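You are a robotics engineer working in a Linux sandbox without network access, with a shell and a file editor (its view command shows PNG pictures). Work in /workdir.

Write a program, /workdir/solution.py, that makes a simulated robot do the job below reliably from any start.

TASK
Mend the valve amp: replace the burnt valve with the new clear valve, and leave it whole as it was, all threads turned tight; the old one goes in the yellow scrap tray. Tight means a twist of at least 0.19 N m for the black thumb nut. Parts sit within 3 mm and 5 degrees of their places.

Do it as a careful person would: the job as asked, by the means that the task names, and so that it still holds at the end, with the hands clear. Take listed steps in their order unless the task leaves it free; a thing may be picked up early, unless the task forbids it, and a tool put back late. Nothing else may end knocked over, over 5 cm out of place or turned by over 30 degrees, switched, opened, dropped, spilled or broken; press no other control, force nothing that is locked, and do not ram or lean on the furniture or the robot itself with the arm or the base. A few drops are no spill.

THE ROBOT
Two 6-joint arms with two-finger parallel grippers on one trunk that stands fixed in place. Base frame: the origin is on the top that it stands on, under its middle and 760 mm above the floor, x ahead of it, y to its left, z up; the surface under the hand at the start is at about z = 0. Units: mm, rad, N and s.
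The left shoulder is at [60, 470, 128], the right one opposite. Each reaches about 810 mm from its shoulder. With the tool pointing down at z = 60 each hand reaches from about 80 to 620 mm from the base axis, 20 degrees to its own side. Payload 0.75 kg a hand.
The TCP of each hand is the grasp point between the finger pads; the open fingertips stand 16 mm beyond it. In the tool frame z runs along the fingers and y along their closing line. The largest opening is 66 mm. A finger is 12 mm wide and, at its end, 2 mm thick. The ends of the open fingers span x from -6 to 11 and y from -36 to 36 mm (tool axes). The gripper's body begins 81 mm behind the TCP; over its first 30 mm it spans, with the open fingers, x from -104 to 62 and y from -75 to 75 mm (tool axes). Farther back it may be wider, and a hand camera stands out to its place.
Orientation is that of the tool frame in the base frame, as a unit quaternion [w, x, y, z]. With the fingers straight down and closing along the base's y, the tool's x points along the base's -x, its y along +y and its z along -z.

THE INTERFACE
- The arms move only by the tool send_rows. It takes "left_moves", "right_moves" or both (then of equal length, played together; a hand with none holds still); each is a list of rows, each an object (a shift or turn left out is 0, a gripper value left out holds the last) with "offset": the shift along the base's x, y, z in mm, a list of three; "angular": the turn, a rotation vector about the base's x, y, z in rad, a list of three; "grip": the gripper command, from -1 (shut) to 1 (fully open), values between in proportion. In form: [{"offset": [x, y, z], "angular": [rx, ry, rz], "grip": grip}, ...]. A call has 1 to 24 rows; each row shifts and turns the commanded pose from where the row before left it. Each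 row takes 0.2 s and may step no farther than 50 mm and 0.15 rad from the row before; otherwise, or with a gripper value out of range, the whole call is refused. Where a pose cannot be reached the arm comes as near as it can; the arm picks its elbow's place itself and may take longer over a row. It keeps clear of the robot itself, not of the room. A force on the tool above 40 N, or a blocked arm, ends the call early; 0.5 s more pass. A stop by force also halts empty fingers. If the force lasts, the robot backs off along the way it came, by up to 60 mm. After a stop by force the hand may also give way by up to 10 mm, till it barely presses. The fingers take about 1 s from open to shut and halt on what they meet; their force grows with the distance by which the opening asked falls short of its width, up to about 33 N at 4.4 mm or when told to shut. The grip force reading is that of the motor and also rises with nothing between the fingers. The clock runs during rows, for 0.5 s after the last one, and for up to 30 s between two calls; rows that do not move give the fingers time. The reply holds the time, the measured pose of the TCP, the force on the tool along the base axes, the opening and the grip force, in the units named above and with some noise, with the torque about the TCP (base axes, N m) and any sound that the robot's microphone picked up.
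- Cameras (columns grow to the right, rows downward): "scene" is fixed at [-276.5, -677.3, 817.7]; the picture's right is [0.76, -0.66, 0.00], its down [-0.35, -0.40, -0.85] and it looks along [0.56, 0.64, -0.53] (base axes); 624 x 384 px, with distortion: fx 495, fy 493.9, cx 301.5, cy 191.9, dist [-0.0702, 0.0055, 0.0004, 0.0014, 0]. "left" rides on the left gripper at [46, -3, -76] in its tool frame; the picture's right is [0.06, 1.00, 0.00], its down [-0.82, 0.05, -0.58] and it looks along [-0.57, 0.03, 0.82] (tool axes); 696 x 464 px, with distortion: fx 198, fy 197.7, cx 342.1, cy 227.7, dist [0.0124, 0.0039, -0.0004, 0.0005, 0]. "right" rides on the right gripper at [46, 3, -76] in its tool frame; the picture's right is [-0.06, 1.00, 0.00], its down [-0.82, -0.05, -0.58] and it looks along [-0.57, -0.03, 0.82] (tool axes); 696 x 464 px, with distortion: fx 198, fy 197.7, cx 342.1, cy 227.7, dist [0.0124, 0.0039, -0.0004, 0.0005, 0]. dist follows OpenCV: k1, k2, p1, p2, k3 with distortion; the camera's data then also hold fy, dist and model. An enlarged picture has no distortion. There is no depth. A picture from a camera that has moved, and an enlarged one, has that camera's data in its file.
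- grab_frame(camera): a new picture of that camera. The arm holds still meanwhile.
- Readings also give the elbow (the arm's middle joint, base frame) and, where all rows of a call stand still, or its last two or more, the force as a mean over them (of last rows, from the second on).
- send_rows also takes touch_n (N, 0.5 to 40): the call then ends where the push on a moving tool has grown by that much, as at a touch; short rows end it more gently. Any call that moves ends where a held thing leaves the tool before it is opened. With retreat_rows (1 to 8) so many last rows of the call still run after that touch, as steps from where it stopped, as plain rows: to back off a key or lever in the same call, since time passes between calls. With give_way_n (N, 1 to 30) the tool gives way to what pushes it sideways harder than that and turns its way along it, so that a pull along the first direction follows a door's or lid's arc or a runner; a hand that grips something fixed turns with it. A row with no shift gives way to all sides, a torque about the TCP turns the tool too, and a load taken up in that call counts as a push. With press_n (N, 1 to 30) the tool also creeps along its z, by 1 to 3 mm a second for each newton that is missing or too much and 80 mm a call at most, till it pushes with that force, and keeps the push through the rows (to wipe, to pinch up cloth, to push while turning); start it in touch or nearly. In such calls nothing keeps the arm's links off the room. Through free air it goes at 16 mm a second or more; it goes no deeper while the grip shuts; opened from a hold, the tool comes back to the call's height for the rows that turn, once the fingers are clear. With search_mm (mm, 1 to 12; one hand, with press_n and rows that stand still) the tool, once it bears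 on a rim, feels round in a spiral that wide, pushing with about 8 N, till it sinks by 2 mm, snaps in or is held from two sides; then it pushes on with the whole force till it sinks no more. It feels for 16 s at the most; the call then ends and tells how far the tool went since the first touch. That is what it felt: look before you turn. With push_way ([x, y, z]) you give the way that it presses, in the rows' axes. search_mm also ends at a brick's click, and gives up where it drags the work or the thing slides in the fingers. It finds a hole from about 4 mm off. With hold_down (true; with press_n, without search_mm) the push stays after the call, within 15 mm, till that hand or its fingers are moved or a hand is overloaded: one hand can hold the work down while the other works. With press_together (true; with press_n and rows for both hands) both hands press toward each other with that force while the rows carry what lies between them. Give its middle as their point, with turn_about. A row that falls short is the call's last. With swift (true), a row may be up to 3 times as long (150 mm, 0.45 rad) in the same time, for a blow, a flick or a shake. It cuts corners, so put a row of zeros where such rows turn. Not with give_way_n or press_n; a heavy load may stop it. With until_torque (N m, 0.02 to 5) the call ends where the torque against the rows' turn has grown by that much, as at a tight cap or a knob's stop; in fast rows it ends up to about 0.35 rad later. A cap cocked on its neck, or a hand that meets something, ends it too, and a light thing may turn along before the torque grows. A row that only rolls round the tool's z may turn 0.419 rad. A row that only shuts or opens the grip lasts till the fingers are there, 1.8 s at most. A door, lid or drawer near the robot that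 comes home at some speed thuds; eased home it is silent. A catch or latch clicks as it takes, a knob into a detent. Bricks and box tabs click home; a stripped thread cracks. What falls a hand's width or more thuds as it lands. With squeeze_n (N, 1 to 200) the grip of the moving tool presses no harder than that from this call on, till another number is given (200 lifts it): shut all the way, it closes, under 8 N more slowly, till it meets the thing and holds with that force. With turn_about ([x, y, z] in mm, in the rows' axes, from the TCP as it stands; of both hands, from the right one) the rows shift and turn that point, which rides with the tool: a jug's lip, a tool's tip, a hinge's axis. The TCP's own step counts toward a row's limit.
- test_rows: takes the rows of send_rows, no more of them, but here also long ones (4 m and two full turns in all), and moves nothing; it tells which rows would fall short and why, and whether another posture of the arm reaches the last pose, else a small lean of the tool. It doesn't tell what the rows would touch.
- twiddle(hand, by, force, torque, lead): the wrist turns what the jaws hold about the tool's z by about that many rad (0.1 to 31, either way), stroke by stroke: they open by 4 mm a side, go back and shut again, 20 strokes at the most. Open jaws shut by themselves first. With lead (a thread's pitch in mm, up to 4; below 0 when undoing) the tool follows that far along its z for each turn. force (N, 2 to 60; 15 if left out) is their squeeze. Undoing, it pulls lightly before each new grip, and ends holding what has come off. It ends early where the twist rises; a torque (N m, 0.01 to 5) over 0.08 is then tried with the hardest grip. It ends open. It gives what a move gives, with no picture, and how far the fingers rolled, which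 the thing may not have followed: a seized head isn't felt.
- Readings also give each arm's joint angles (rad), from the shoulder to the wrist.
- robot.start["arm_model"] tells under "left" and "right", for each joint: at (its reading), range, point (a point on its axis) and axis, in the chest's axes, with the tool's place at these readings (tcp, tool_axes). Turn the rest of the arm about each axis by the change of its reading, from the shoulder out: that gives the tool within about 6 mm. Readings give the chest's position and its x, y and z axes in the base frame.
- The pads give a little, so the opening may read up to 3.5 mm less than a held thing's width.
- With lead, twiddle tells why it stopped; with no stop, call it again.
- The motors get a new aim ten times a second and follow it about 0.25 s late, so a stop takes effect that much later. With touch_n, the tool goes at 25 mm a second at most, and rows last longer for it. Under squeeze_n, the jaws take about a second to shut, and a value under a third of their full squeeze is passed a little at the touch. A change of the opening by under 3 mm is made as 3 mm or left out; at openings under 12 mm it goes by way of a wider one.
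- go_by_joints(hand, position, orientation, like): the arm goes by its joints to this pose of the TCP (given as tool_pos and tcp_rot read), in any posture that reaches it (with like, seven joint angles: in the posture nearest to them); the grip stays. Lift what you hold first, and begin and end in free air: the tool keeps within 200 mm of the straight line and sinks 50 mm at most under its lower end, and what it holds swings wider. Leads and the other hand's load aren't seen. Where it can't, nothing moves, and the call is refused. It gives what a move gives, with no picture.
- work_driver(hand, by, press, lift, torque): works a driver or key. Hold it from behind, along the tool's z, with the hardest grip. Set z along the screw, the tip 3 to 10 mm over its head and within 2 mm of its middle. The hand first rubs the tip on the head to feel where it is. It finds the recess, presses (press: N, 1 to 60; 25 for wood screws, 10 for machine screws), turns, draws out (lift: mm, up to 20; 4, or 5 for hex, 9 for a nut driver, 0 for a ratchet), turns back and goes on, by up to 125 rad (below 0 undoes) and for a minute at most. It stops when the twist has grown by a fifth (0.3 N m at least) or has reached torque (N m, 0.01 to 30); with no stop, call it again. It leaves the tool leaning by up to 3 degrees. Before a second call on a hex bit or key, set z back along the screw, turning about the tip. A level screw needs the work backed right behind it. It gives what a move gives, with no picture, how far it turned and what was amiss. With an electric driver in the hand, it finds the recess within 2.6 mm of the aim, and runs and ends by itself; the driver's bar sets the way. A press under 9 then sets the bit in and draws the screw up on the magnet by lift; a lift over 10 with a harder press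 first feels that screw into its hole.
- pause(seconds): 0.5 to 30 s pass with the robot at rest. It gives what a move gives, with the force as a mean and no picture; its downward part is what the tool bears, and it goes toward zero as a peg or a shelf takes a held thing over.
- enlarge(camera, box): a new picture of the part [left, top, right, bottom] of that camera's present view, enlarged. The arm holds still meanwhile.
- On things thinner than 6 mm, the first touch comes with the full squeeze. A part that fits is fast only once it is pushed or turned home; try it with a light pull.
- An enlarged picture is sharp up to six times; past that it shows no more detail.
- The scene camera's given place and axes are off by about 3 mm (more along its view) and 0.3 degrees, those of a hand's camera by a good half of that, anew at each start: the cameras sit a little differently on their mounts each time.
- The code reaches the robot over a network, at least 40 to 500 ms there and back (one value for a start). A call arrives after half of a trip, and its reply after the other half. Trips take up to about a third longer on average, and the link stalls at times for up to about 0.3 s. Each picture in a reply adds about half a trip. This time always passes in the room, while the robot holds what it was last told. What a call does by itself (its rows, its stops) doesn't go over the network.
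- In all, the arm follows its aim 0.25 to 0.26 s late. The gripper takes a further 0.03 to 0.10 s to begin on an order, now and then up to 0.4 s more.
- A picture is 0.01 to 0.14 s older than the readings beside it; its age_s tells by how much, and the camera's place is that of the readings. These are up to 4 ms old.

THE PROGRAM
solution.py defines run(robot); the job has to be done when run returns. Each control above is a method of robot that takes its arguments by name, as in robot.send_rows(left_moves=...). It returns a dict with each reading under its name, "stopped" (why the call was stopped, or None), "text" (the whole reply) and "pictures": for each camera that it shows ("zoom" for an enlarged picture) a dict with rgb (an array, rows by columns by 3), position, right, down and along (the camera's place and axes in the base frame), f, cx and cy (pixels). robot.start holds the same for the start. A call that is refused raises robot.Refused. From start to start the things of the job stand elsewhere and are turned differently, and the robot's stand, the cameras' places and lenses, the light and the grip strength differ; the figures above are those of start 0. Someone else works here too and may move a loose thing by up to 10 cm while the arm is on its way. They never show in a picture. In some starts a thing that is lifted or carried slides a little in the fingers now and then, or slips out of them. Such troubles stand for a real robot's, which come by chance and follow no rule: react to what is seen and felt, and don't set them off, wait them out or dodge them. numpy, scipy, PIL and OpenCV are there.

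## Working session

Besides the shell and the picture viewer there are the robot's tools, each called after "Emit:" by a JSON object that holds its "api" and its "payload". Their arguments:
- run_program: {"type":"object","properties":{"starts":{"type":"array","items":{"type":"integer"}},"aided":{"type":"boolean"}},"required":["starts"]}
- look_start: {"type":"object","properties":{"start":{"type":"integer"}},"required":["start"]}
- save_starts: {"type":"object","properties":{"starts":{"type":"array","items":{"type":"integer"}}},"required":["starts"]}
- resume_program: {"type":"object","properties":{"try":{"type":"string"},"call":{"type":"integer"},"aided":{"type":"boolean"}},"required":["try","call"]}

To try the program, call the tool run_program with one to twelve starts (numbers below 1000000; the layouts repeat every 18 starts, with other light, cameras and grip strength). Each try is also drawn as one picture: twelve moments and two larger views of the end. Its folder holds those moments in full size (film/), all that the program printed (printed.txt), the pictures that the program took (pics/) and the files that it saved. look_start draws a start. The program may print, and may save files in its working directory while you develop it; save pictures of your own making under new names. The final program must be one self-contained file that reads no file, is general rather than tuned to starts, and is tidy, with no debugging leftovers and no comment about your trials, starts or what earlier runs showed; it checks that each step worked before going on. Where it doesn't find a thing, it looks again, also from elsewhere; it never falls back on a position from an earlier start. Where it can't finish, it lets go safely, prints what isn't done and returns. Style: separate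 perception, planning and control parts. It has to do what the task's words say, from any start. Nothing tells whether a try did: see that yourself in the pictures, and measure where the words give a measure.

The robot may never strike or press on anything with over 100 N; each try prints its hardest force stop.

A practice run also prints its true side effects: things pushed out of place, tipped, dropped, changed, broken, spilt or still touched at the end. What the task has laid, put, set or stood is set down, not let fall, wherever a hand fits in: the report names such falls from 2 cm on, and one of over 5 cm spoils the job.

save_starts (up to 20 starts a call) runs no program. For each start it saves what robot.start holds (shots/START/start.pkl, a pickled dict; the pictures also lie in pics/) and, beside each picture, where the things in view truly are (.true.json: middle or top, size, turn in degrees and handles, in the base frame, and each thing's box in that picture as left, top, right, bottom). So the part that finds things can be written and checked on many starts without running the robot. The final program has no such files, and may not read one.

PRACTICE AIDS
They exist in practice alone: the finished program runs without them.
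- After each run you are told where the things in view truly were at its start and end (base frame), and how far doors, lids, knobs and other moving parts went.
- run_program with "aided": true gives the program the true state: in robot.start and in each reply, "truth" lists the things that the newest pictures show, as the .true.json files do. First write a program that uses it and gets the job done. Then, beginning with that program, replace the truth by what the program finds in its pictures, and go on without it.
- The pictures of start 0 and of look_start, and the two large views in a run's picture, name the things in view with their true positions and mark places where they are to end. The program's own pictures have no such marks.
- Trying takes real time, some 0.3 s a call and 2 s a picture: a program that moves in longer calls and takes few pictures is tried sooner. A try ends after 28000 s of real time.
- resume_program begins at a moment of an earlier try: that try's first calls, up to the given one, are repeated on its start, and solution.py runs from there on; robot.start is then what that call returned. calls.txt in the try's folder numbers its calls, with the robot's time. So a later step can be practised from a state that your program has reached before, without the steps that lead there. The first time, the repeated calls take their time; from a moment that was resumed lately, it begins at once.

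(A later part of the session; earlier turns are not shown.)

Emit:
{"api": "resume_program", "payload": {"try": "080_start101", "call": 357, "aided": true}}

```text
start 101: the program ran to its end; ended at 713 s after 88 calls; force stops 0; side effects: amp guard was dropped, not set down; picture: runs/082_start101/film.png
truly, at the start (base frame, mm): red valve amp middle [258.0, 150.0, 88.0], turned -90.0 degrees; steel valve guard middle [240.0, 150.0, 146.0], turned -90.0 degrees; clear valve middle [240.0, 186.0, 103.0], turned -90.0 degrees; clear valve middle [220.0, -35.0, 54.0], turned -90.0 degrees; black thumb nut middle [240.0, 242.0, 158.0], turned -90.0 degrees; black thumb nut middle [240.0, 58.0, 158.0], turned -90.0 degrees; burnt valve middle [240.0, 114.0, 103.0], turned -90.0 degrees; amp scrap top [309.0, -82.0, 15.0], turned -90.0 degrees; music box lid middle [268.0, -630.0, 80.0], turned to -0.0 degrees (shut 0.0, open 100.0); coffee mill crank middle [490.0, -383.0, 101.0], turned to 0.0 degrees (shut 0.0, open 360.0); coffee bean jar middle [470.0, -470.0, 50.0], turned -90.0 degrees; valve amp leaflet middle [464.0, 356.0, 133.0], turned -90.0 degrees; coffee pot middle [270.0, -263.0, 45.0], turned 90.0 degrees; music box crank middle [280.0, -657.0, 40.0], turned to 0.0 degrees (shut 0.0, open 360.0); music box middle [270.0, -630.0, 38.0], turned -90.0 degrees; tea glass middle [450.0, -620.0, 43.0], turned 90.0 degrees
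truly, at the end (base frame, mm): red valve amp middle [258.0, 150.0, 88.0], turned -90.0 degrees; steel valve guard middle [264.0, 334.0, 18.0], turned 180.0 degrees; clear valve middle [240.0, 186.0, 103.0], turned -90.0 degrees; clear valve middle [220.0, -35.0, 54.0], turned -90.0 degrees; black thumb nut middle [275.0, 423.0, 17.0], turned -105.0 degrees; black thumb nut middle [228.0, 432.0, 17.0], turned -96.0 degrees; burnt valve middle [240.0, 114.0, 103.0], turned -90.0 degrees; amp scrap top [309.0, -82.0, 15.0], turned -90.0 degrees; repair work board middle [265.0, 150.0, 13.0], turned -90.0 degrees; valve amp leaflet middle [473.0, 357.0, 133.0], turned -88.0 degrees; music box lid middle [268.0, -630.0, 80.0], turned to -0.0 degrees (shut 0.0, open 100.0); coffee mill crank middle [490.0, -383.0, 101.0], turned to 0.0 degrees (shut 0.0, open 360.0); coffee bean jar middle [470.0, -470.0, 50.0], turned -90.0 degrees; coffee pot middle [270.0, -263.0, 45.0], turned 90.0 degrees; music box crank middle [280.0, -657.0, 40.0], turned to 0.0 degrees (shut 0.0, open 360.0); music box middle [270.0, -630.0, 38.0], turned -90.0 degrees
truly, parts that move: music box lid turns from 0 (shut) to 100 (open) degrees: -0 at the start, -0 to -0 on the way, -0 at the end; coffee mill crank turns from 0 (shut) to 360 (open) degrees: 0 at the start, 0 to 0 on the way, 0 at the end; music box crank turns from 0 (shut) to 360 (open) degrees: 0 at the start, 0 to 0 on the way, 0 at the end; soda stand head slides from 0 (shut) to 150 (open) mm: 0 at the start, 0 to 0 on the way, 0 at the end; soda siphon stand gas button slides from 0 (shut) to 6 (open) mm: -0 at the start, -0 to -0 on the way, -0 at the end
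fell: ([122.0, 153.0, 42.0], -2.0, 'tilt', 160, [0.0, 84.0]) call 358
Trouble: staged.
-> True ([264.0, 334.0, 18.0], 180.0, 'tilt', 0, [11.0, 24.0]) call 445
```

```bash
cd /workdir && cat src/p*.py > solution.py && python dev/lint.py && rm -rf bak/src_v10 && cp -r src bak/src_v10
```

```text
2256 lines; long: []
```

Emit:
{"api": "run_program", "payload": {"starts": [235,236,237,238,239,240,241,242,243,244,245,246]}}

```text
start 235: the program ran to its end; ended at 681 s after 483 calls; force stops 0; side effects: none; picture: runs/083_start235/film.png
truly, at the start (base frame, mm): red valve amp middle [258.0, 150.0, 88.0], turned -90.0 degrees; steel valve guard middle [240.0, 150.0, 146.0], turned -90.0 degrees; clear valve middle [240.0, 186.0, 103.0], turned -90.0 degrees; clear valve middle [220.0, -35.0, 54.0], turned -90.0 degrees; black thumb nut middle [240.0, 242.0, 158.0], turned -90.0 degrees; black thumb nut middle [240.0, 58.0, 158.0], turned -90.0 degrees; burnt valve middle [240.0, 114.0, 103.0], turned -90.0 degrees; amp scrap top [309.0, -82.0, 15.0], turned -90.0 degrees; music box lid middle [268.0, -630.0, 80.0], turned to -0.0 degrees (shut 0.0, open 100.0); valve amp leaflet middle [464.0, 356.0, 133.0], turned -90.0 degrees; coffee mill crank middle [490.0, -383.0, 101.0], turned to 0.0 degrees (shut 0.0, open 360.0); coffee bean jar middle [470.0, -470.0, 50.0], turned -90.0 degrees; music box crank middle [280.0, -657.0, 40.0], turned to 0.0 degrees (shut 0.0, open 360.0); music box middle [270.0, -630.0, 38.0], turned -90.0 degrees; coffee pot middle [270.0, -263.0, 45.0], turned 90.0 degrees; tea glass middle [450.0, -620.0, 43.0], turned 90.0 degrees
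truly, at the end (base frame, mm): red valve amp middle [258.0, 150.0, 88.0], turned -90.0 degrees; steel valve guard middle [240.0, 150.0, 145.0], turned -90.0 degrees; clear valve middle [240.0, 186.0, 103.0], turned -90.0 degrees; clear valve middle [240.0, 114.0, 103.0], turned -90.0 degrees; black thumb nut middle [240.0, 242.0, 158.0], turned -148.0 degrees; black thumb nut middle [240.0, 58.0, 158.0], turned -133.0 degrees; burnt valve middle [316.0, -71.0, 31.0], turned 157.0 degrees; amp scrap top [309.0, -82.0, 15.0], turned -90.0 degrees; music box lid middle [268.0, -630.0, 80.0], turned to -0.0 degrees (shut 0.0, open 100.0); coffee mill crank middle [490.0, -383.0, 101.0], turned to 0.0 degrees (shut 0.0, open 360.0); coffee bean jar middle [470.0, -470.0, 50.0], turned -90.0 degrees; repair work board middle [265.0, 150.0, 13.0], turned -90.0 degrees; music box crank middle [280.0, -657.0, 40.0], turned to 0.0 degrees (shut 0.0, open 360.0); music box middle [270.0, -630.0, 38.0], turned -90.0 degrees; soda stand head middle [530.0, 70.0, 385.0], slid to 0.0 (shut 0.0, open 150.0); coffee pot middle [270.0, -263.0, 45.0], turned 90.0 degrees
truly, parts that move: music box lid turns from 0 (shut) to 100 (open) degrees: -0 at the start, -0 to -0 on the way, -0 at the end; coffee mill crank turns from 0 (shut) to 360 (open) degrees: 0 at the start, 0 to 0 on the way, 0 at the end; music box crank turns from 0 (shut) to 360 (open) degrees: 0 at the start, 0 to 0 on the way, 0 at the end; soda stand head slides from 0 (shut) to 150 (open) mm: 0 at the start, 0 to 0 on the way, 0 at the end; soda siphon stand gas button slides from 0 (shut) to 6 (open) mm: -0 at the start, -0 to -0 on the way, -0 at the end
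Thumb nut 1 is tight at 0.34 N m.
Thumb nut 2 is tight at 0.37 N m.
The amp is mended.

start 236: the program ran to its end; ended at 792 s after 473 calls; force stops 0; side effects: none; picture: runs/083_start236/film.png
truly, at the start (base frame, mm): red valve amp middle [258.0, 150.0, 88.0], turned -90.0 degrees; steel valve guard middle [240.0, 150.0, 146.0], turned -90.0 degrees; clear valve middle [240.0, 186.0, 103.0], turned -90.0 degrees; clear valve middle [220.0, -35.0, 54.0], turned -90.0 degrees; black thumb nut middle [240.0, 242.0, 158.0], turned -90.0 degrees; black thumb nut middle [240.0, 58.0, 158.0], turned -90.0 degrees; burnt valve middle [240.0, 114.0, 103.0], turned -90.0 degrees; amp scrap top [309.0, -82.0, 15.0], turned -90.0 degrees; valve amp leaflet middle [464.0, 356.0, 133.0], turned -90.0 degrees; music box lid middle [268.0, -630.0, 80.0], turned to -0.0 degrees (shut 0.0, open 100.0); coffee mill crank middle [490.0, -383.0, 101.0], turned to 0.0 degrees (shut 0.0, open 360.0); coffee bean jar middle [470.0, -470.0, 50.0], turned -90.0 degrees; coffee pot middle [270.0, -263.0, 45.0], turned 90.0 degrees; music box crank middle [280.0, -657.0, 40.0], turned to 0.0 degrees (shut 0.0, open 360.0); music box middle [270.0, -630.0, 38.0], turned -90.0 degrees; tea glass middle [450.0, -620.0, 43.0], turned 90.0 degrees
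truly, at the end (base frame, mm): red valve amp middle [257.0, 151.0, 88.0], turned -91.0 degrees; steel valve guard middle [239.0, 152.0, 145.0], turned -91.0 degrees; clear valve middle [239.0, 187.0, 103.0], turned -91.0 degrees; clear valve middle [238.0, 115.0, 103.0], turned -91.0 degrees; black thumb nut middle [240.0, 243.0, 158.0], turned -165.0 degrees; black thumb nut middle [237.0, 59.0, 158.0], turned -173.0 degrees; burnt valve middle [312.0, -78.0, 31.0], turned 157.0 degrees; amp scrap top [309.0, -82.0, 15.0], turned -90.0 degrees; music box lid middle [268.0, -630.0, 80.0], turned to -0.0 degrees (shut 0.0, open 100.0); coffee mill crank middle [490.0, -383.0, 101.0], turned to 0.0 degrees (shut 0.0, open 360.0); coffee bean jar middle [470.0, -470.0, 50.0], turned -90.0 degrees; repair work board middle [265.0, 150.0, 13.0], turned -90.0 degrees; soda stand head middle [530.0, 70.0, 385.0], slid to 0.0 (shut 0.0, open 150.0); coffee pot middle [270.0, -263.0, 45.0], turned 90.0 degrees; music box crank middle [280.0, -657.0, 40.0], turned to 0.0 degrees (shut 0.0, open 360.0); music box middle [270.0, -630.0, 38.0], turned -90.0 degrees
truly, parts that move: music box lid turns from 0 (shut) to 100 (open) degrees: -0 at the start, -0 to -0 on the way, -0 at the end; coffee mill crank turns from 0 (shut) to 360 (open) degrees: 0 at the start, 0 to 0 on the way, 0 at the end; music box crank turns from 0 (shut) to 360 (open) degrees: 0 at the start, 0 to 0 on the way, 0 at the end; soda stand head slides from 0 (shut) to 150 (open) mm: 0 at the start, 0 to 0 on the way, 0 at the end; soda siphon stand gas button slides from 0 (shut) to 6 (open) mm: -0 at the start, -0 to -0 on the way, -0 at the end
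Thumb nut 1 is tight at 0.42 N m.
Thumb nut 2 is tight at 0.33 N m.
The amp is mended.

start 237: the program ran to its end; ended at 730 s after 490 calls; force stops 0; side effects: none; picture: runs/083_start237/film.png
truly, at the start (base frame, mm): red valve amp middle [258.0, 150.0, 88.0], turned -90.0 degrees; steel valve guard middle [240.0, 150.0, 146.0], turned -90.0 degrees; clear valve middle [240.0, 186.0, 103.0], turned -90.0 degrees; clear valve middle [220.0, -35.0, 54.0], turned -90.0 degrees; black thumb nut middle [240.0, 242.0, 158.0], turned -90.0 degrees; black thumb nut middle [240.0, 58.0, 158.0], turned -90.0 degrees; burnt valve middle [240.0, 114.0, 103.0], turned -90.0 degrees; amp scrap top [309.0, -82.0, 15.0], turned -90.0 degrees; valve amp leaflet middle [464.0, 356.0, 133.0], turned -90.0 degrees; music box lid middle [268.0, -630.0, 80.0], turned to -0.0 degrees (shut 0.0, open 100.0); coffee mill crank middle [490.0, -383.0, 101.0], turned to 0.0 degrees (shut 0.0, open 360.0); coffee bean jar middle [470.0, -470.0, 50.0], turned -90.0 degrees; music box crank middle [280.0, -657.0, 40.0], turned to 0.0 degrees (shut 0.0, open 360.0); music box middle [270.0, -630.0, 38.0], turned -90.0 degrees; coffee pot middle [270.0, -263.0, 45.0], turned 90.0 degrees; tea glass middle [450.0, -620.0, 43.0], turned 90.0 degrees
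truly, at the end (base frame, mm): red valve amp middle [258.0, 150.0, 88.0], turned -90.0 degrees; steel valve guard middle [240.0, 151.0, 145.0], turned -90.0 degrees; clear valve middle [240.0, 186.0, 103.0], turned -90.0 degrees; clear valve middle [240.0, 114.0, 103.0], turned -90.0 degrees; black thumb nut middle [240.0, 242.0, 158.0], turned -156.0 degrees; black thumb nut middle [239.0, 58.0, 158.0], turned -142.0 degrees; burnt valve middle [308.0, -77.0, 31.0], turned -173.0 degrees; amp scrap top [309.0, -82.0, 15.0], turned -90.0 degrees; music box lid middle [268.0, -630.0, 80.0], turned to -0.0 degrees (shut 0.0, open 100.0); coffee mill crank middle [490.0, -383.0, 101.0], turned to 0.0 degrees (shut 0.0, open 360.0); coffee bean jar middle [470.0, -470.0, 50.0], turned -90.0 degrees; repair work board middle [265.0, 150.0, 13.0], turned -90.0 degrees; music box crank middle [280.0, -657.0, 40.0], turned to 0.0 degrees (shut 0.0, open 360.0); music box middle [270.0, -630.0, 38.0], turned -90.0 degrees; soda stand head middle [530.0, 70.0, 385.0], slid to 0.0 (shut 0.0, open 150.0); coffee pot middle [270.0, -263.0, 45.0], turned 90.0 degrees
truly, parts that move: music box lid turns from 0 (shut) to 100 (open) degrees: -0 at the start, -0 to -0 on the way, -0 at the end; coffee mill crank turns from 0 (shut) to 360 (open) degrees: 0 at the start, 0 to 0 on the way, 0 at the end; music box crank turns from 0 (shut) to 360 (open) degrees: 0 at the start, 0 to 0 on the way, 0 at the end; soda stand head slides from 0 (shut) to 150 (open) mm: 0 at the start, 0 to 0 on the way, 0 at the end; soda siphon stand gas button slides from 0 (shut) to 6 (open) mm: -0 at the start, -0 to -0 on the way, -0 at the end
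Thumb nut 1 is tight at 0.34 N m.
Thumb nut 2 is tight at 0.42 N m.
The amp is mended.

start 238: the program ran to its end; ended at 732 s after 505 calls; force stops 0; side effects: none; picture: runs/083_start238/film.png
truly, at the start (base frame, mm): red valve amp middle [258.0, 150.0, 88.0], turned -90.0 degrees; steel valve guard middle [240.0, 150.0, 146.0], turned -90.0 degrees; clear valve middle [240.0, 186.0, 103.0], turned -90.0 degrees; clear valve middle [220.0, -35.0, 54.0], turned -90.0 degrees; black thumb nut middle [240.0, 242.0, 158.0], turned -90.0 degrees; black thumb nut middle [240.0, 58.0, 158.0], turned -90.0 degrees; burnt valve middle [240.0, 114.0, 103.0], turned -90.0 degrees; amp scrap top [309.0, -82.0, 15.0], turned -90.0 degrees; valve amp leaflet middle [464.0, 356.0, 133.0], turned -90.0 degrees; music box lid middle [268.0, -630.0, 80.0], turned to -0.0 degrees (shut 0.0, open 100.0); coffee mill crank middle [490.0, -383.0, 101.0], turned to 0.0 degrees (shut 0.0, open 360.0); soda stand head middle [530.0, 70.0, 385.0], slid to 0.0 (shut 0.0, open 150.0); coffee bean jar middle [470.0, -470.0, 50.0], turned -90.0 degrees; soda siphon stand gas button middle [530.0, 70.0, 411.0], slid to -0.0 (shut 0.0, open 6.0); coffee pot middle [270.0, -263.0, 45.0], turned 90.0 degrees; music box crank middle [280.0, -657.0, 40.0], turned to 0.0 degrees (shut 0.0, open 360.0)
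truly, at the end (base frame, mm): red valve amp middle [258.0, 150.0, 88.0], turned -90.0 degrees; steel valve guard middle [240.0, 150.0, 145.0], turned -90.0 degrees; clear valve middle [240.0, 186.0, 103.0], turned -90.0 degrees; clear valve middle [240.0, 114.0, 103.0], turned -90.0 degrees; black thumb nut middle [240.0, 242.0, 158.0], turned -156.0 degrees; black thumb nut middle [239.0, 58.0, 158.0], turned -146.0 degrees; burnt valve middle [308.0, -73.0, 31.0], turned -173.0 degrees; amp scrap top [309.0, -82.0, 15.0], turned -90.0 degrees; music box lid middle [268.0, -630.0, 80.0], turned to -0.0 degrees (shut 0.0, open 100.0); coffee mill crank middle [490.0, -383.0, 101.0], turned to 0.0 degrees (shut 0.0, open 360.0); coffee bean jar middle [470.0, -470.0, 50.0], turned -90.0 degrees; repair work board middle [265.0, 150.0, 13.0], turned -90.0 degrees; coffee pot middle [270.0, -263.0, 45.0], turned 90.0 degrees; music box crank middle [280.0, -657.0, 40.0], turned to 0.0 degrees (shut 0.0, open 360.0); music box middle [270.0, -630.0, 38.0], turned -90.0 degrees; soda stand head middle [530.0, 70.0, 385.0], slid to 0.0 (shut 0.0, open 150.0)
truly, parts that move: music box lid turns from 0 (shut) to 100 (open) degrees: -0 at the start, -0 to -0 on the way, -0 at the end; coffee mill crank turns from 0 (shut) to 360 (open) degrees: 0 at the start, 0 to 0 on the way, 0 at the end; soda stand head slides from 0 (shut) to 150 (open) mm: 0 at the start, 0 to 0 on the way, 0 at the end; soda siphon stand gas button slides from 0 (shut) to 6 (open) mm: -0 at the start, -0 to -0 on the way, -0 at the end; music box crank turns from 0 (shut) to 360 (open) degrees: 0 at the start, 0 to 0 on the way, 0 at the end
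Thumb nut 1 is tight at 0.34 N m.
Thumb nut 2 is tight at 0.41 N m.
The amp is mended.

start 239: the program ran to its end; ended at 676 s after 484 calls; force stops 0; side effects: none; picture: runs/083_start239/film.png
truly, at the start (base frame, mm): red valve amp middle [258.0, 150.0, 88.0], turned -90.0 degrees; steel valve guard middle [240.0, 150.0, 146.0], turned -90.0 degrees; clear valve middle [240.0, 186.0, 103.0], turned -90.0 degrees; clear valve middle [220.0, -35.0, 54.0], turned -90.0 degrees; black thumb nut middle [240.0, 242.0, 158.0], turned -90.0 degrees; black thumb nut middle [240.0, 58.0, 158.0], turned -90.0 degrees; burnt valve middle [240.0, 114.0, 103.0], turned -90.0 degrees; amp scrap top [309.0, -82.0, 15.0], turned -90.0 degrees; music box lid middle [268.0, -630.0, 80.0], turned to -0.0 degrees (shut 0.0, open 100.0); coffee mill crank middle [490.0, -383.0, 101.0], turned to 0.0 degrees (shut 0.0, open 360.0); coffee bean jar middle [470.0, -470.0, 50.0], turned -90.0 degrees; valve amp leaflet middle [464.0, 356.0, 133.0], turned -90.0 degrees; music box crank middle [280.0, -657.0, 40.0], turned to 0.0 degrees (shut 0.0, open 360.0); coffee pot middle [270.0, -263.0, 45.0], turned 90.0 degrees; music box middle [270.0, -630.0, 38.0], turned -90.0 degrees; tea glass middle [450.0, -620.0, 43.0], turned 90.0 degrees
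truly, at the end (base frame, mm): red valve amp middle [258.0, 150.0, 88.0], turned -90.0 degrees; steel valve guard middle [240.0, 151.0, 145.0], turned -90.0 degrees; clear valve middle [240.0, 186.0, 103.0], turned -90.0 degrees; clear valve middle [240.0, 114.0, 103.0], turned -91.0 degrees; black thumb nut middle [240.0, 242.0, 158.0], turned -148.0 degrees; black thumb nut middle [240.0, 58.0, 158.0], turned -147.0 degrees; burnt valve middle [312.0, -72.0, 30.0], turned -173.0 degrees; amp scrap top [309.0, -82.0, 15.0], turned -90.0 degrees; music box lid middle [268.0, -630.0, 80.0], turned to -0.0 degrees (shut 0.0, open 100.0); coffee mill crank middle [490.0, -383.0, 101.0], turned to 0.0 degrees (shut 0.0, open 360.0); coffee bean jar middle [470.0, -470.0, 50.0], turned -90.0 degrees; repair work board middle [265.0, 150.0, 13.0], turned -90.0 degrees; soda stand head middle [530.0, 70.0, 385.0], slid to 0.0 (shut 0.0, open 150.0); music box crank middle [280.0, -657.0, 40.0], turned to 0.0 degrees (shut 0.0, open 360.0); coffee pot middle [270.0, -263.0, 45.0], turned 90.0 degrees; music box middle [270.0, -630.0, 38.0], turned -90.0 degrees
truly, parts that move: music box lid turns from 0 (shut) to 100 (open) degrees: -0 at the start, -0 to -0 on the way, -0 at the end; coffee mill crank turns from 0 (shut) to 360 (open) degrees: 0 at the start, 0 to 0 on the way, 0 at the end; music box crank turns from 0 (shut) to 360 (open) degrees: 0 at the start, 0 to 0 on the way, 0 at the end; soda stand head slides from 0 (shut) to 150 (open) mm: 0 at the start, 0 to 0 on the way, 0 at the end; soda siphon stand gas button slides from 0 (shut) to 6 (open) mm: -0 at the start, -0 to -0 on the way, -0 at the end
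Thumb nut 1 is tight at 0.44 N m.
Thumb nut 2 is tight at 0.34 N m.
The amp is mended.

start 240: the program ran to its end; ended at 739 s after 501 calls; force stops 0; side effects: none; picture: runs/083_start240/film.png
truly, at the start (base frame, mm): red valve amp middle [258.0, 150.0, 88.0], turned -90.0 degrees; steel valve guard middle [240.0, 150.0, 146.0], turned -90.0 degrees; clear valve middle [240.0, 186.0, 103.0], turned -90.0 degrees; clear valve middle [220.0, -35.0, 54.0], turned -90.0 degrees; black thumb nut middle [240.0, 242.0, 158.0], turned -90.0 degrees; black thumb nut middle [240.0, 58.0, 158.0], turned -90.0 degrees; burnt valve middle [240.0, 114.0, 103.0], turned -90.0 degrees; amp scrap top [309.0, -82.0, 15.0], turned -90.0 degrees; valve amp leaflet middle [464.0, 356.0, 133.0], turned -90.0 degrees; music box lid middle [268.0, -630.0, 80.0], turned to -0.0 degrees (shut 0.0, open 100.0); coffee mill crank middle [490.0, -383.0, 101.0], turned to 0.0 degrees (shut 0.0, open 360.0); coffee bean jar middle [470.0, -470.0, 50.0], turned -90.0 degrees; soda stand head middle [530.0, 70.0, 385.0], slid to 0.0 (shut 0.0, open 150.0); music box crank middle [280.0, -657.0, 40.0], turned to 0.0 degrees (shut 0.0, open 360.0); music box middle [270.0, -630.0, 38.0], turned -90.0 degrees; coffee pot middle [270.0, -263.0, 45.0], turned 90.0 degrees
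truly, at the end (base frame, mm): red valve amp middle [258.0, 150.0, 88.0], turned -90.0 degrees; steel valve guard middle [240.0, 150.0, 145.0], turned -90.0 degrees; clear valve middle [240.0, 186.0, 103.0], turned -90.0 degrees; clear valve middle [240.0, 114.0, 103.0], turned -90.0 degrees; black thumb nut middle [241.0, 242.0, 158.0], turned -97.0 degrees; black thumb nut middle [240.0, 58.0, 158.0], turned -137.0 degrees; burnt valve middle [311.0, -82.0, 31.0], turned 172.0 degrees; amp scrap top [310.0, -83.0, 15.0], turned -90.0 degrees; music box lid middle [268.0, -630.0, 80.0], turned to -0.0 degrees (shut 0.0, open 100.0); coffee mill crank middle [490.0, -383.0, 101.0], turned to 0.0 degrees (shut 0.0, open 360.0); coffee bean jar middle [470.0, -470.0, 50.0], turned -90.0 degrees; soda stand head middle [530.0, 70.0, 385.0], slid to 0.0 (shut 0.0, open 150.0); repair work board middle [265.0, 150.0, 13.0], turned -90.0 degrees; music box crank middle [280.0, -657.0, 40.0], turned to 0.0 degrees (shut 0.0, open 360.0); music box middle [270.0, -630.0, 38.0], turned -90.0 degrees; soda siphon stand gas button middle [530.0, 70.0, 411.0], slid to -0.0 (shut 0.0, open 6.0)
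truly, parts that move: music box lid turns from 0 (shut) to 100 (open) degrees: -0 at the start, -0 to -0 on the way, -0 at the end; coffee mill crank turns from 0 (shut) to 360 (open) degrees: 0 at the start, 0 to 0 on the way, 0 at the end; soda stand head slides from 0 (shut) to 150 (open) mm: 0 at the start, 0 to 0 on the way, 0 at the end; music box crank turns from 0 (shut) to 360 (open) degrees: 0 at the start, 0 to 0 on the way, 0 at the end; soda siphon stand gas button slides from 0 (shut) to 6 (open) mm: -0 at the start, -0 to -0 on the way, -0 at the end
Thumb nut 1 is tight at 0.37 N m.
Thumb nut 2 is tight at 0.33 N m.
The amp is mended.

start 241: the program ran to its end; ended at 643 s after 463 calls; force stops 0; side effects: none; picture: runs/083_start241/film.png
truly, at the start (base frame, mm): red valve amp middle [258.0, 150.0, 88.0], turned -90.0 degrees; steel valve guard middle [240.0, 150.0, 146.0], turned -90.0 degrees; clear valve middle [240.0, 186.0, 103.0], turned -90.0 degrees; clear valve middle [220.0, -35.0, 54.0], turned -90.0 degrees; black thumb nut middle [240.0, 242.0, 158.0], turned -90.0 degrees; black thumb nut middle [240.0, 58.0, 158.0], turned -90.0 degrees; burnt valve middle [240.0, 114.0, 103.0], turned -90.0 degrees; amp scrap top [309.0, -82.0, 15.0], turned -90.0 degrees; music box lid middle [268.0, -630.0, 80.0], turned to -0.0 degrees (shut 0.0, open 100.0); coffee mill crank middle [490.0, -383.0, 101.0], turned to 0.0 degrees (shut 0.0, open 360.0); coffee bean jar middle [470.0, -470.0, 50.0], turned -90.0 degrees; valve amp leaflet middle [464.0, 356.0, 133.0], turned -90.0 degrees; music box crank middle [280.0, -657.0, 40.0], turned to 0.0 degrees (shut 0.0, open 360.0); music box middle [270.0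, -630.0, 38.0], turned -90.0 degrees; coffee pot middle [270.0, -263.0, 45.0], turned 90.0 degrees; tea glass middle [450.0, -620.0, 43.0], turned 90.0 degrees
truly, at the end (base frame, mm): red valve amp middle [258.0, 151.0, 88.0], turned -90.0 degrees; steel valve guard middle [241.0, 150.0, 145.0], turned -90.0 degrees; clear valve middle [240.0, 187.0, 103.0], turned -90.0 degrees; clear valve middle [240.0, 115.0, 103.0], turned -90.0 degrees; black thumb nut middle [240.0, 243.0, 158.0], turned -148.0 degrees; black thumb nut middle [240.0, 59.0, 158.0], turned -153.0 degrees; burnt valve middle [309.0, -81.0, 30.0], turned 172.0 degrees; amp scrap top [309.0, -83.0, 15.0], turned -90.0 degrees; music box lid middle [268.0, -630.0, 80.0], turned to -0.0 degrees (shut 0.0, open 100.0); coffee mill crank middle [490.0, -383.0, 101.0], turned to 0.0 degrees (shut 0.0, open 360.0); coffee bean jar middle [470.0, -470.0, 50.0], turned -90.0 degrees; repair work board middle [265.0, 150.0, 13.0], turned -90.0 degrees; music box crank middle [280.0, -657.0, 40.0], turned to 0.0 degrees (shut 0.0, open 360.0); music box middle [270.0, -630.0, 38.0], turned -90.0 degrees; coffee pot middle [270.0, -263.0, 45.0], turned 90.0 degrees; soda stand head middle [530.0, 70.0, 385.0], slid to 0.0 (shut 0.0, open 150.0)
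truly, parts that move: music box lid turns from 0 (shut) to 100 (open) degrees: -0 at the start, -0 to -0 on the way, -0 at the end; coffee mill crank turns from 0 (shut) to 360 (open) degrees: 0 at the start, 0 to 0 on the way, 0 at the end; music box crank turns from 0 (shut) to 360 (open) degrees: 0 at the start, 0 to 0 on the way, 0 at the end; soda stand head slides from 0 (shut) to 150 (open) mm: 0 at the start, 0 to 0 on the way, 0 at the end; soda siphon stand gas button slides from 0 (shut) to 6 (open) mm: -0 at the start, -0 to -0 on the way, -0 at the end
Thumb nut 1 is tight at 0.44 N m.
Thumb nut 2 is tight at 0.34 N m.
The amp is mended.

start 242: the program ran to its end; ended at 870 s after 491 calls; force stops 0; side effects: none; picture: runs/083_start242/film.png
truly, at the start (base frame, mm): red valve amp middle [258.0, 150.0, 88.0], turned -90.0 degrees; steel valve guard middle [240.0, 150.0, 146.0], turned -90.0 degrees; clear valve middle [240.0, 186.0, 103.0], turned -90.0 degrees; clear valve middle [220.0, -35.0, 54.0], turned -90.0 degrees; black thumb nut middle [240.0, 242.0, 158.0], turned -90.0 degrees; black thumb nut middle [240.0, 58.0, 158.0], turned -90.0 degrees; burnt valve middle [240.0, 114.0, 103.0], turned -90.0 degrees; amp scrap top [309.0, -82.0, 15.0], turned -90.0 degrees; valve amp leaflet middle [464.0, 356.0, 133.0], turned -90.0 degrees; music box lid middle [268.0, -630.0, 80.0], turned to -0.0 degrees (shut 0.0, open 100.0); coffee mill crank middle [490.0, -383.0, 101.0], turned to 0.0 degrees (shut 0.0, open 360.0); coffee bean jar middle [470.0, -470.0, 50.0], turned -90.0 degrees; music box crank middle [280.0, -657.0, 40.0], turned to 0.0 degrees (shut 0.0, open 360.0); music box middle [270.0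, -630.0, 38.0], turned -90.0 degrees; coffee pot middle [270.0, -263.0, 45.0], turned 90.0 degrees; tea glass middle [450.0, -620.0, 43.0], turned 90.0 degrees
truly, at the end (base frame, mm): red valve amp middle [258.0, 150.0, 88.0], turned -90.0 degrees; steel valve guard middle [240.0, 150.0, 145.0], turned -90.0 degrees; clear valve middle [240.0, 186.0, 103.0], turned -90.0 degrees; clear valve middle [239.0, 114.0, 103.0], turned -89.0 degrees; black thumb nut middle [240.0, 242.0, 158.0], turned -149.0 degrees; black thumb nut middle [239.0, 58.0, 158.0], turned -133.0 degrees; burnt valve middle [311.0, -78.0, 30.0], turned 172.0 degrees; amp scrap top [309.0, -82.0, 15.0], turned -90.0 degrees; music box lid middle [268.0, -630.0, 80.0], turned to -0.0 degrees (shut 0.0, open 100.0); coffee mill crank middle [490.0, -383.0, 101.0], turned to 0.0 degrees (shut 0.0, open 360.0); coffee bean jar middle [470.0, -470.0, 50.0], turned -90.0 degrees; repair work board middle [265.0, 150.0, 13.0], turned -90.0 degrees; music box crank middle [280.0, -657.0, 40.0], turned to 0.0 degrees (shut 0.0, open 360.0); music box middle [270.0, -630.0, 38.0], turned -90.0 degrees; coffee pot middle [270.0, -263.0, 45.0], turned 90.0 degrees; soda stand head middle [530.0, 70.0, 385.0], slid to 0.0 (shut 0.0, open 150.0)
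truly, parts that move: music box lid turns from 0 (shut) to 100 (open) degrees: -0 at the start, -0 to -0 on the way, -0 at the end; coffee mill crank turns from 0 (shut) to 360 (open) degrees: 0 at the start, 0 to 0 on the way, 0 at the end; music box crank turns from 0 (shut) to 360 (open) degrees: 0 at the start, 0 to 0 on the way, 0 at the end; soda stand head slides from 0 (shut) to 150 (open) mm: 0 at the start, 0 to 0 on the way, 0 at the end; soda siphon stand gas button slides from 0 (shut) to 6 (open) mm: -0 at the start, -0 to -0 on the way, -0 at the end
Thumb nut 1 is tight at 0.39 N m.
Thumb nut 2 is tight at 0.36 N m.
The amp is mended.

start 243: the program ran to its end; ended at 817 s after 504 calls; force stops 0; side effects: none; picture: runs/083_start243/film.png
truly, at the start (base frame, mm): red valve amp middle [258.0, 150.0, 88.0], turned -90.0 degrees; steel valve guard middle [240.0, 150.0, 146.0], turned -90.0 degrees; clear valve middle [240.0, 186.0, 103.0], turned -90.0 degrees; clear valve middle [220.0, -35.0, 54.0], turned -90.0 degrees; black thumb nut middle [240.0, 242.0, 158.0], turned -90.0 degrees; black thumb nut middle [240.0, 58.0, 158.0], turned -90.0 degrees; burnt valve middle [240.0, 114.0, 103.0], turned -90.0 degrees; amp scrap top [309.0, -82.0, 15.0], turned -90.0 degrees; music box lid middle [268.0, -630.0, 80.0], turned to -0.0 degrees (shut 0.0, open 100.0); valve amp leaflet middle [464.0, 356.0, 133.0], turned -90.0 degrees; coffee mill crank middle [490.0, -383.0, 101.0], turned to 0.0 degrees (shut 0.0, open 360.0); coffee bean jar middle [470.0, -470.0, 50.0], turned -90.0 degrees; coffee pot middle [270.0, -263.0, 45.0], turned 90.0 degrees; music box crank middle [280.0, -657.0, 40.0], turned to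 0.0 degrees (shut 0.0, open 360.0); music box middle [270.0, -630.0, 38.0], turned -90.0 degrees; repair work board middle [265.0, 150.0, 13.0], turned -90.0 degrees
truly, at the end (base frame, mm): red valve amp middle [257.0, 150.0, 88.0], turned -90.0 degrees; steel valve guard middle [240.0, 150.0, 145.0], turned -90.0 degrees; clear valve middle [240.0, 187.0, 103.0], turned -90.0 degrees; clear valve middle [239.0, 115.0, 103.0], turned -90.0 degrees; black thumb nut middle [240.0, 243.0, 158.0], turned -164.0 degrees; black thumb nut middle [239.0, 59.0, 158.0], turned -151.0 degrees; burnt valve middle [313.0, -80.0, 31.0], turned 172.0 degrees; amp scrap top [309.0, -83.0, 15.0], turned -90.0 degrees; music box lid middle [268.0, -630.0, 80.0], turned to -0.0 degrees (shut 0.0, open 100.0); coffee mill crank middle [490.0, -383.0, 101.0], turned to 0.0 degrees (shut 0.0, open 360.0); coffee bean jar middle [470.0, -470.0, 50.0], turned -90.0 degrees; repair work board middle [265.0, 150.0, 13.0], turned -90.0 degrees; soda stand head middle [530.0, 70.0, 385.0], slid to 0.0 (shut 0.0, open 150.0); coffee pot middle [270.0, -263.0, 45.0], turned 90.0 degrees; music box crank middle [280.0, -657.0, 40.0], turned to 0.0 degrees (shut 0.0, open 360.0); music box middle [270.0, -630.0, 38.0], turned -90.0 degrees
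truly, parts that move: music box lid turns from 0 (shut) to 100 (open) degrees: -0 at the start, -0 to -0 on the way, -0 at the end; coffee mill crank turns from 0 (shut) to 360 (open) degrees: 0 at the start, 0 to 0 on the way, 0 at the end; music box crank turns from 0 (shut) to 360 (open) degrees: 0 at the start, 0 to 0 on the way, 0 at the end; soda stand head slides from 0 (shut) to 150 (open) mm: 0 at the start, 0 to 0 on the way, 0 at the end; soda siphon stand gas button slides from 0 (shut) to 6 (open) mm: -0 at the start, -0 to -0 on the way, -0 at the end
Thumb nut 1 is tight at 0.38 N m.
Thumb nut 2 is tight at 0.41 N m.
The amp is mended.

start 244: the program ran to its end; ended at 729 s after 519 calls; force stops 0; side effects: none; picture: runs/083_start244/film.png
truly, at the start (base frame, mm): red valve amp middle [258.0, 150.0, 88.0], turned -90.0 degrees; steel valve guard middle [240.0, 150.0, 146.0], turned -90.0 degrees; clear valve middle [240.0, 186.0, 103.0], turned -90.0 degrees; clear valve middle [220.0, -35.0, 54.0], turned -90.0 degrees; black thumb nut middle [240.0, 242.0, 158.0], turned -90.0 degrees; black thumb nut middle [240.0, 58.0, 158.0], turned -90.0 degrees; burnt valve middle [240.0, 114.0, 103.0], turned -90.0 degrees; amp scrap top [309.0, -82.0, 15.0], turned -90.0 degrees; valve amp leaflet middle [464.0, 356.0, 133.0], turned -90.0 degrees; music box lid middle [268.0, -630.0, 80.0], turned to -0.0 degrees (shut 0.0, open 100.0); coffee mill crank middle [490.0, -383.0, 101.0], turned to 0.0 degrees (shut 0.0, open 360.0); soda stand head middle [530.0, 70.0, 385.0], slid to 0.0 (shut 0.0, open 150.0); soda siphon stand gas button middle [530.0, 70.0, 411.0], slid to -0.0 (shut 0.0, open 6.0); coffee bean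 jar middle [470.0, -470.0, 50.0], turned -90.0 degrees; music box crank middle [280.0, -657.0, 40.0], turned to 0.0 degrees (shut 0.0, open 360.0); music box middle [270.0, -630.0, 38.0], turned -90.0 degrees
truly, at the end (base frame, mm): red valve amp middle [258.0, 150.0, 88.0], turned -90.0 degrees; steel valve guard middle [240.0, 150.0, 145.0], turned -90.0 degrees; clear valve middle [240.0, 186.0, 103.0], turned -90.0 degrees; clear valve middle [240.0, 114.0, 103.0], turned -91.0 degrees; black thumb nut middle [240.0, 242.0, 158.0], turned -143.0 degrees; black thumb nut middle [240.0, 58.0, 158.0], turned -142.0 degrees; burnt valve middle [310.0, -80.0, 31.0], turned -170.0 degrees; amp scrap top [312.0, -90.0, 15.0], turned -90.0 degrees; music box lid middle [268.0, -630.0, 80.0], turned to -0.0 degrees (shut 0.0, open 100.0); coffee mill crank middle [490.0, -383.0, 101.0], turned to 0.0 degrees (shut 0.0, open 360.0); coffee bean jar middle [470.0, -470.0, 50.0], turned -90.0 degrees; repair work board middle [265.0, 150.0, 13.0], turned -90.0 degrees; soda stand head middle [530.0, 70.0, 385.0], slid to 0.0 (shut 0.0, open 150.0); music box crank middle [280.0, -657.0, 40.0], turned to 0.0 degrees (shut 0.0, open 360.0); music box middle [270.0, -630.0, 38.0], turned -90.0 degrees; coffee pot middle [270.0, -263.0, 45.0], turned 90.0 degrees
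truly, parts that move: music box lid turns from 0 (shut) to 100 (open) degrees: -0 at the start, -0 to -0 on the way, -0 at the end; coffee mill crank turns from 0 (shut) to 360 (open) degrees: 0 at the start, 0 to 0 on the way, 0 at the end; soda stand head slides from 0 (shut) to 150 (open) mm: 0 at the start, 0 to 0 on the way, 0 at the end; soda siphon stand gas button slides from 0 (shut) to 6 (open) mm: -0 at the start, -0 to -0 on the way, -0 at the end; music box crank turns from 0 (shut) to 360 (open) degrees: 0 at the start, 0 to 0 on the way, 0 at the end
Thumb nut 1 is tight at 0.34 N m.
Thumb nut 2 is tight at 0.37 N m.
The amp is mended.

start 245: the program ran to its end; ended at 718 s after 501 calls; force stops 0; side effects: none; picture: runs/083_start245/film.png
truly, at the start (base frame, mm): red valve amp middle [258.0, 150.0, 88.0], turned -90.0 degrees; steel valve guard middle [240.0, 150.0, 146.0], turned -90.0 degrees; clear valve middle [240.0, 186.0, 103.0], turned -90.0 degrees; clear valve middle [220.0, -35.0, 54.0], turned -90.0 degrees; black thumb nut middle [240.0, 242.0, 158.0], turned -90.0 degrees; black thumb nut middle [240.0, 58.0, 158.0], turned -90.0 degrees; burnt valve middle [240.0, 114.0, 103.0], turned -90.0 degrees; amp scrap top [309.0, -82.0, 15.0], turned -90.0 degrees; valve amp leaflet middle [464.0, 356.0, 133.0], turned -90.0 degrees; music box lid middle [268.0, -630.0, 80.0], turned to -0.0 degrees (shut 0.0, open 100.0); coffee mill crank middle [490.0, -383.0, 101.0], turned to 0.0 degrees (shut 0.0, open 360.0); soda stand head middle [530.0, 70.0, 385.0], slid to 0.0 (shut 0.0, open 150.0); soda siphon stand gas button middle [530.0, 70.0, 411.0], slid to -0.0 (shut 0.0, open 6.0); coffee bean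 jar middle [470.0, -470.0, 50.0], turned -90.0 degrees; coffee pot middle [270.0, -263.0, 45.0], turned 90.0 degrees; music box crank middle [280.0, -657.0, 40.0], turned to 0.0 degrees (shut 0.0, open 360.0)
truly, at the end (base frame, mm): red valve amp middle [258.0, 150.0, 88.0], turned -90.0 degrees; steel valve guard middle [241.0, 149.0, 145.0], turned -90.0 degrees; clear valve middle [240.0, 186.0, 103.0], turned -90.0 degrees; clear valve middle [240.0, 114.0, 103.0], turned -90.0 degrees; black thumb nut middle [240.0, 242.0, 158.0], turned -165.0 degrees; black thumb nut middle [240.0, 58.0, 158.0], turned -133.0 degrees; burnt valve middle [309.0, -73.0, 31.0], turned -173.0 degrees; amp scrap top [309.0, -83.0, 15.0], turned -90.0 degrees; music box lid middle [268.0, -630.0, 80.0], turned to -0.0 degrees (shut 0.0, open 100.0); coffee mill crank middle [490.0, -383.0, 101.0], turned to 0.0 degrees (shut 0.0, open 360.0); coffee bean jar middle [470.0, -470.0, 50.0], turned -90.0 degrees; repair work board middle [265.0, 150.0, 13.0], turned -90.0 degrees; soda stand head middle [530.0, 70.0, 385.0], slid to 0.0 (shut 0.0, open 150.0); coffee pot middle [270.0, -263.0, 45.0], turned 90.0 degrees; music box crank middle [280.0, -657.0, 40.0], turned to 0.0 degrees (shut 0.0, open 360.0); music box middle [270.0, -630.0, 38.0], turned -90.0 degrees
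truly, parts that move: music box lid turns from 0 (shut) to 100 (open) degrees: -0 at the start, -0 to -0 on the way, -0 at the end; coffee mill crank turns from 0 (shut) to 360 (open) degrees: 0 at the start, 0 to 0 on the way, 0 at the end; soda stand head slides from 0 (shut) to 150 (open) mm: 0 at the start, 0 to 0 on the way, 0 at the end; soda siphon stand gas button slides from 0 (shut) to 6 (open) mm: -0 at the start, -0 to -0 on the way, -0 at the end; music box crank turns from 0 (shut) to 360 (open) degrees: 0 at the start, 0 to 0 on the way, 0 at the end
Thumb nut 1 is tight at 0.41 N m.
Thumb nut 2 is tight at 0.35 N m.
The amp is mended.

start 246: the program ran to its end; ended at 687 s after 506 calls; force stops 0; side effects: none; picture: runs/083_start246/film.png
truly, at the start (base frame, mm): red valve amp middle [258.0, 150.0, 88.0], turned -90.0 degrees; steel valve guard middle [240.0, 150.0, 146.0], turned -90.0 degrees; clear valve middle [240.0, 186.0, 103.0], turned -90.0 degrees; clear valve middle [220.0, -35.0, 54.0], turned -90.0 degrees; black thumb nut middle [240.0, 242.0, 158.0], turned -90.0 degrees; black thumb nut middle [240.0, 58.0, 158.0], turned -90.0 degrees; burnt valve middle [240.0, 114.0, 103.0], turned -90.0 degrees; amp scrap top [309.0, -82.0, 15.0], turned -90.0 degrees; music box lid middle [268.0, -630.0, 80.0], turned to -0.0 degrees (shut 0.0, open 100.0); coffee mill crank middle [490.0, -383.0, 101.0], turned to 0.0 degrees (shut 0.0, open 360.0); coffee bean jar middle [470.0, -470.0, 50.0], turned -90.0 degrees; music box crank middle [280.0, -657.0, 40.0], turned to 0.0 degrees (shut 0.0, open 360.0); music box middle [270.0, -630.0, 38.0], turned -90.0 degrees; coffee pot middle [270.0, -263.0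, 45.0], turned 90.0 degrees; valve amp leaflet middle [464.0, 356.0, 133.0], turned -90.0 degrees; tea glass middle [450.0, -620.0, 43.0], turned 90.0 degrees
truly, at the end (base frame, mm): red valve amp middle [258.0, 150.0, 88.0], turned -90.0 degrees; steel valve guard middle [240.0, 150.0, 145.0], turned -90.0 degrees; clear valve middle [240.0, 186.0, 103.0], turned -90.0 degrees; clear valve middle [240.0, 114.0, 103.0], turned -90.0 degrees; black thumb nut middle [240.0, 242.0, 158.0], turned -155.0 degrees; black thumb nut middle [240.0, 58.0, 158.0], turned -142.0 degrees; burnt valve middle [312.0, -76.0, 30.0], turned 172.0 degrees; amp scrap top [309.0, -82.0, 15.0], turned -90.0 degrees; music box lid middle [268.0, -630.0, 80.0], turned to -0.0 degrees (shut 0.0, open 100.0); coffee mill crank middle [490.0, -383.0, 101.0], turned to 0.0 degrees (shut 0.0, open 360.0); coffee bean jar middle [470.0, -470.0, 50.0], turned -90.0 degrees; repair work board middle [265.0, 150.0, 13.0], turned -90.0 degrees; music box crank middle [280.0, -657.0, 40.0], turned to 0.0 degrees (shut 0.0, open 360.0); music box middle [270.0, -630.0, 38.0], turned -90.0 degrees; soda stand head middle [530.0, 70.0, 385.0], slid to 0.0 (shut 0.0, open 150.0); coffee pot middle [270.0, -263.0, 45.0], turned 90.0 degrees
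truly, parts that move: music box lid turns from 0 (shut) to 100 (open) degrees: -0 at the start, -0 to -0 on the way, -0 at the end; coffee mill crank turns from 0 (shut) to 360 (open) degrees: 0 at the start, 0 to 0 on the way, 0 at the end; music box crank turns from 0 (shut) to 360 (open) degrees: 0 at the start, 0 to 0 on the way, 0 at the end; soda stand head slides from 0 (shut) to 150 (open) mm: 0 at the start, 0 to 0 on the way, 0 at the end; soda siphon stand gas button slides from 0 (shut) to 6 (open) mm: -0 at the start, -0 to -0 on the way, -0 at the end
Thumb nut 1 is tight at 0.36 N m.
Thumb nut 2 is tight at 0.37 N m.
The amp is mended.
```

View /workdir/runs/083_start240/film.png

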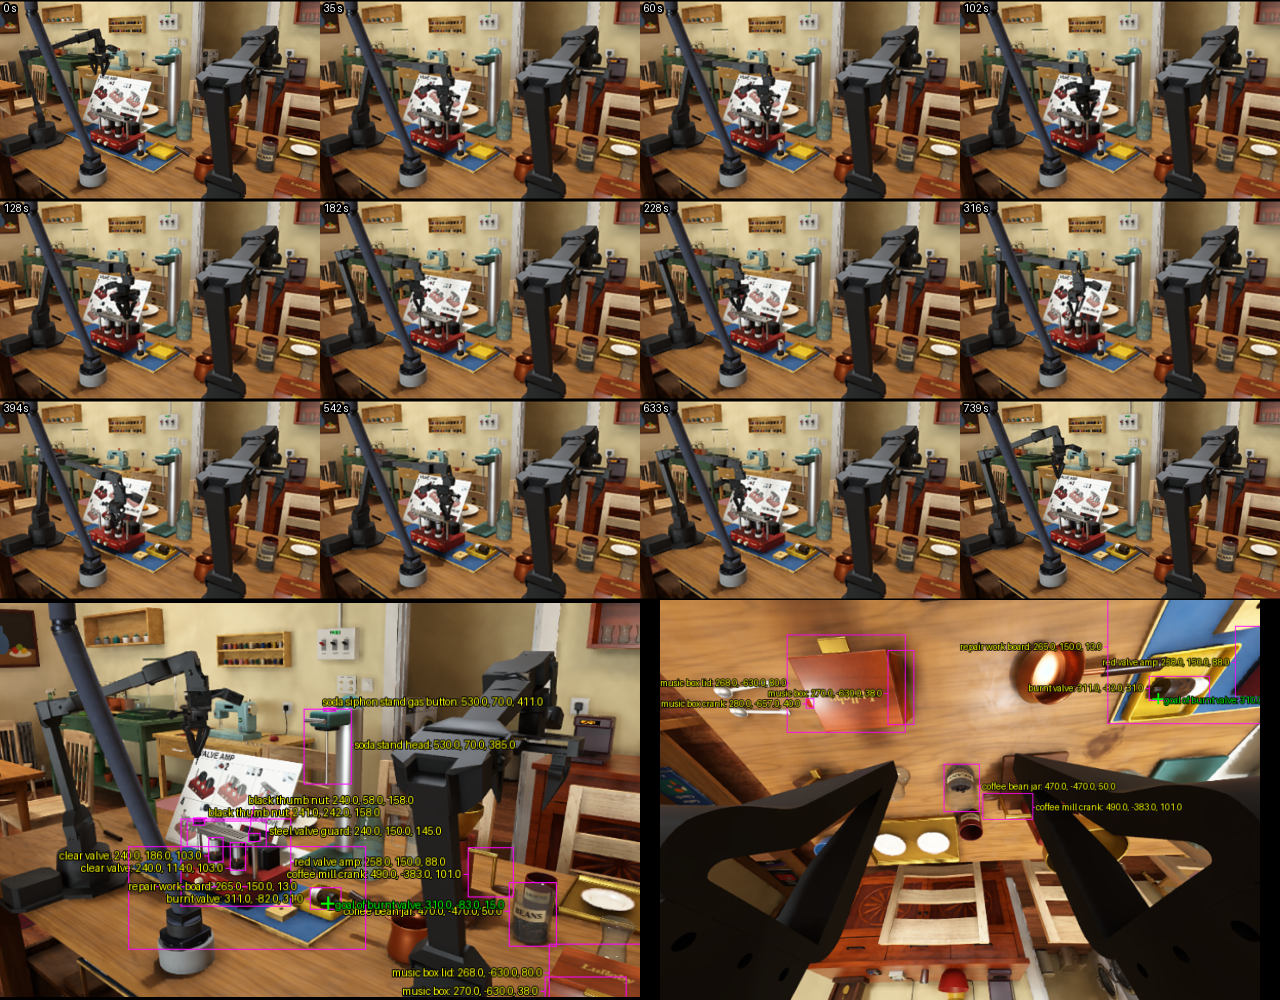

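```bash
cd /workdir; ls runs/083_start240; cat runs/083_start240/printed.txt; tail -45 runs/083_start240/calls.txt | tr '\n' ';' | cut -c1-1500
```

```text
calls.txt
film
film.png
pics
printed.txt
solution.py
Thumb nut 1 is tight at 0.37 N m.
Thumb nut 2 is tight at 0.33 N m.
The amp is mended.
457 680.4 s send_rows;458 681.5 s send_rows;459 682.6 s send_rows;460 684.3 s send_rows;461 687.8 s send_rows;462 689.1 s send_rows;463 692.6 s send_rows;464 692.9 s grab_frame;465 694.1 s send_rows;466 695.2 s send_rows;467 696.3 s send_rows;468 698.4 s send_rows;469 701.9 s send_rows;470 703.2 s send_rows;471 706.7 s send_rows;472 706.9 s grab_frame;473 708.2 s send_rows;474 709.4 s send_rows;475 710.5 s send_rows;476 712.6 s send_rows;477 714.7 s send_rows;478 716.0 s send_rows;479 717.7 s send_rows;480 718.0 s grab_frame;481 719.3 s send_rows;482 720.6 s send_rows;483 721.5 s send_rows;484 722.6 s send_rows;485 723.5 s send_rows;486 724.4 s send_rows;487 725.3 s send_rows;488 726.2 s send_rows;489 727.1 s send_rows;490 728.0 s send_rows;491 728.9 s send_rows;492 729.8 s send_rows;493 730.6 s send_rows;494 731.7 s send_rows;495 732.6 s send_rows;496 733.5 s send_rows;497 734.6 s send_rows;498 736.3 s send_rows;499 736.5 s grab_frame;500 736.9 s enlarge;501 738.7 s send_rows;
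```

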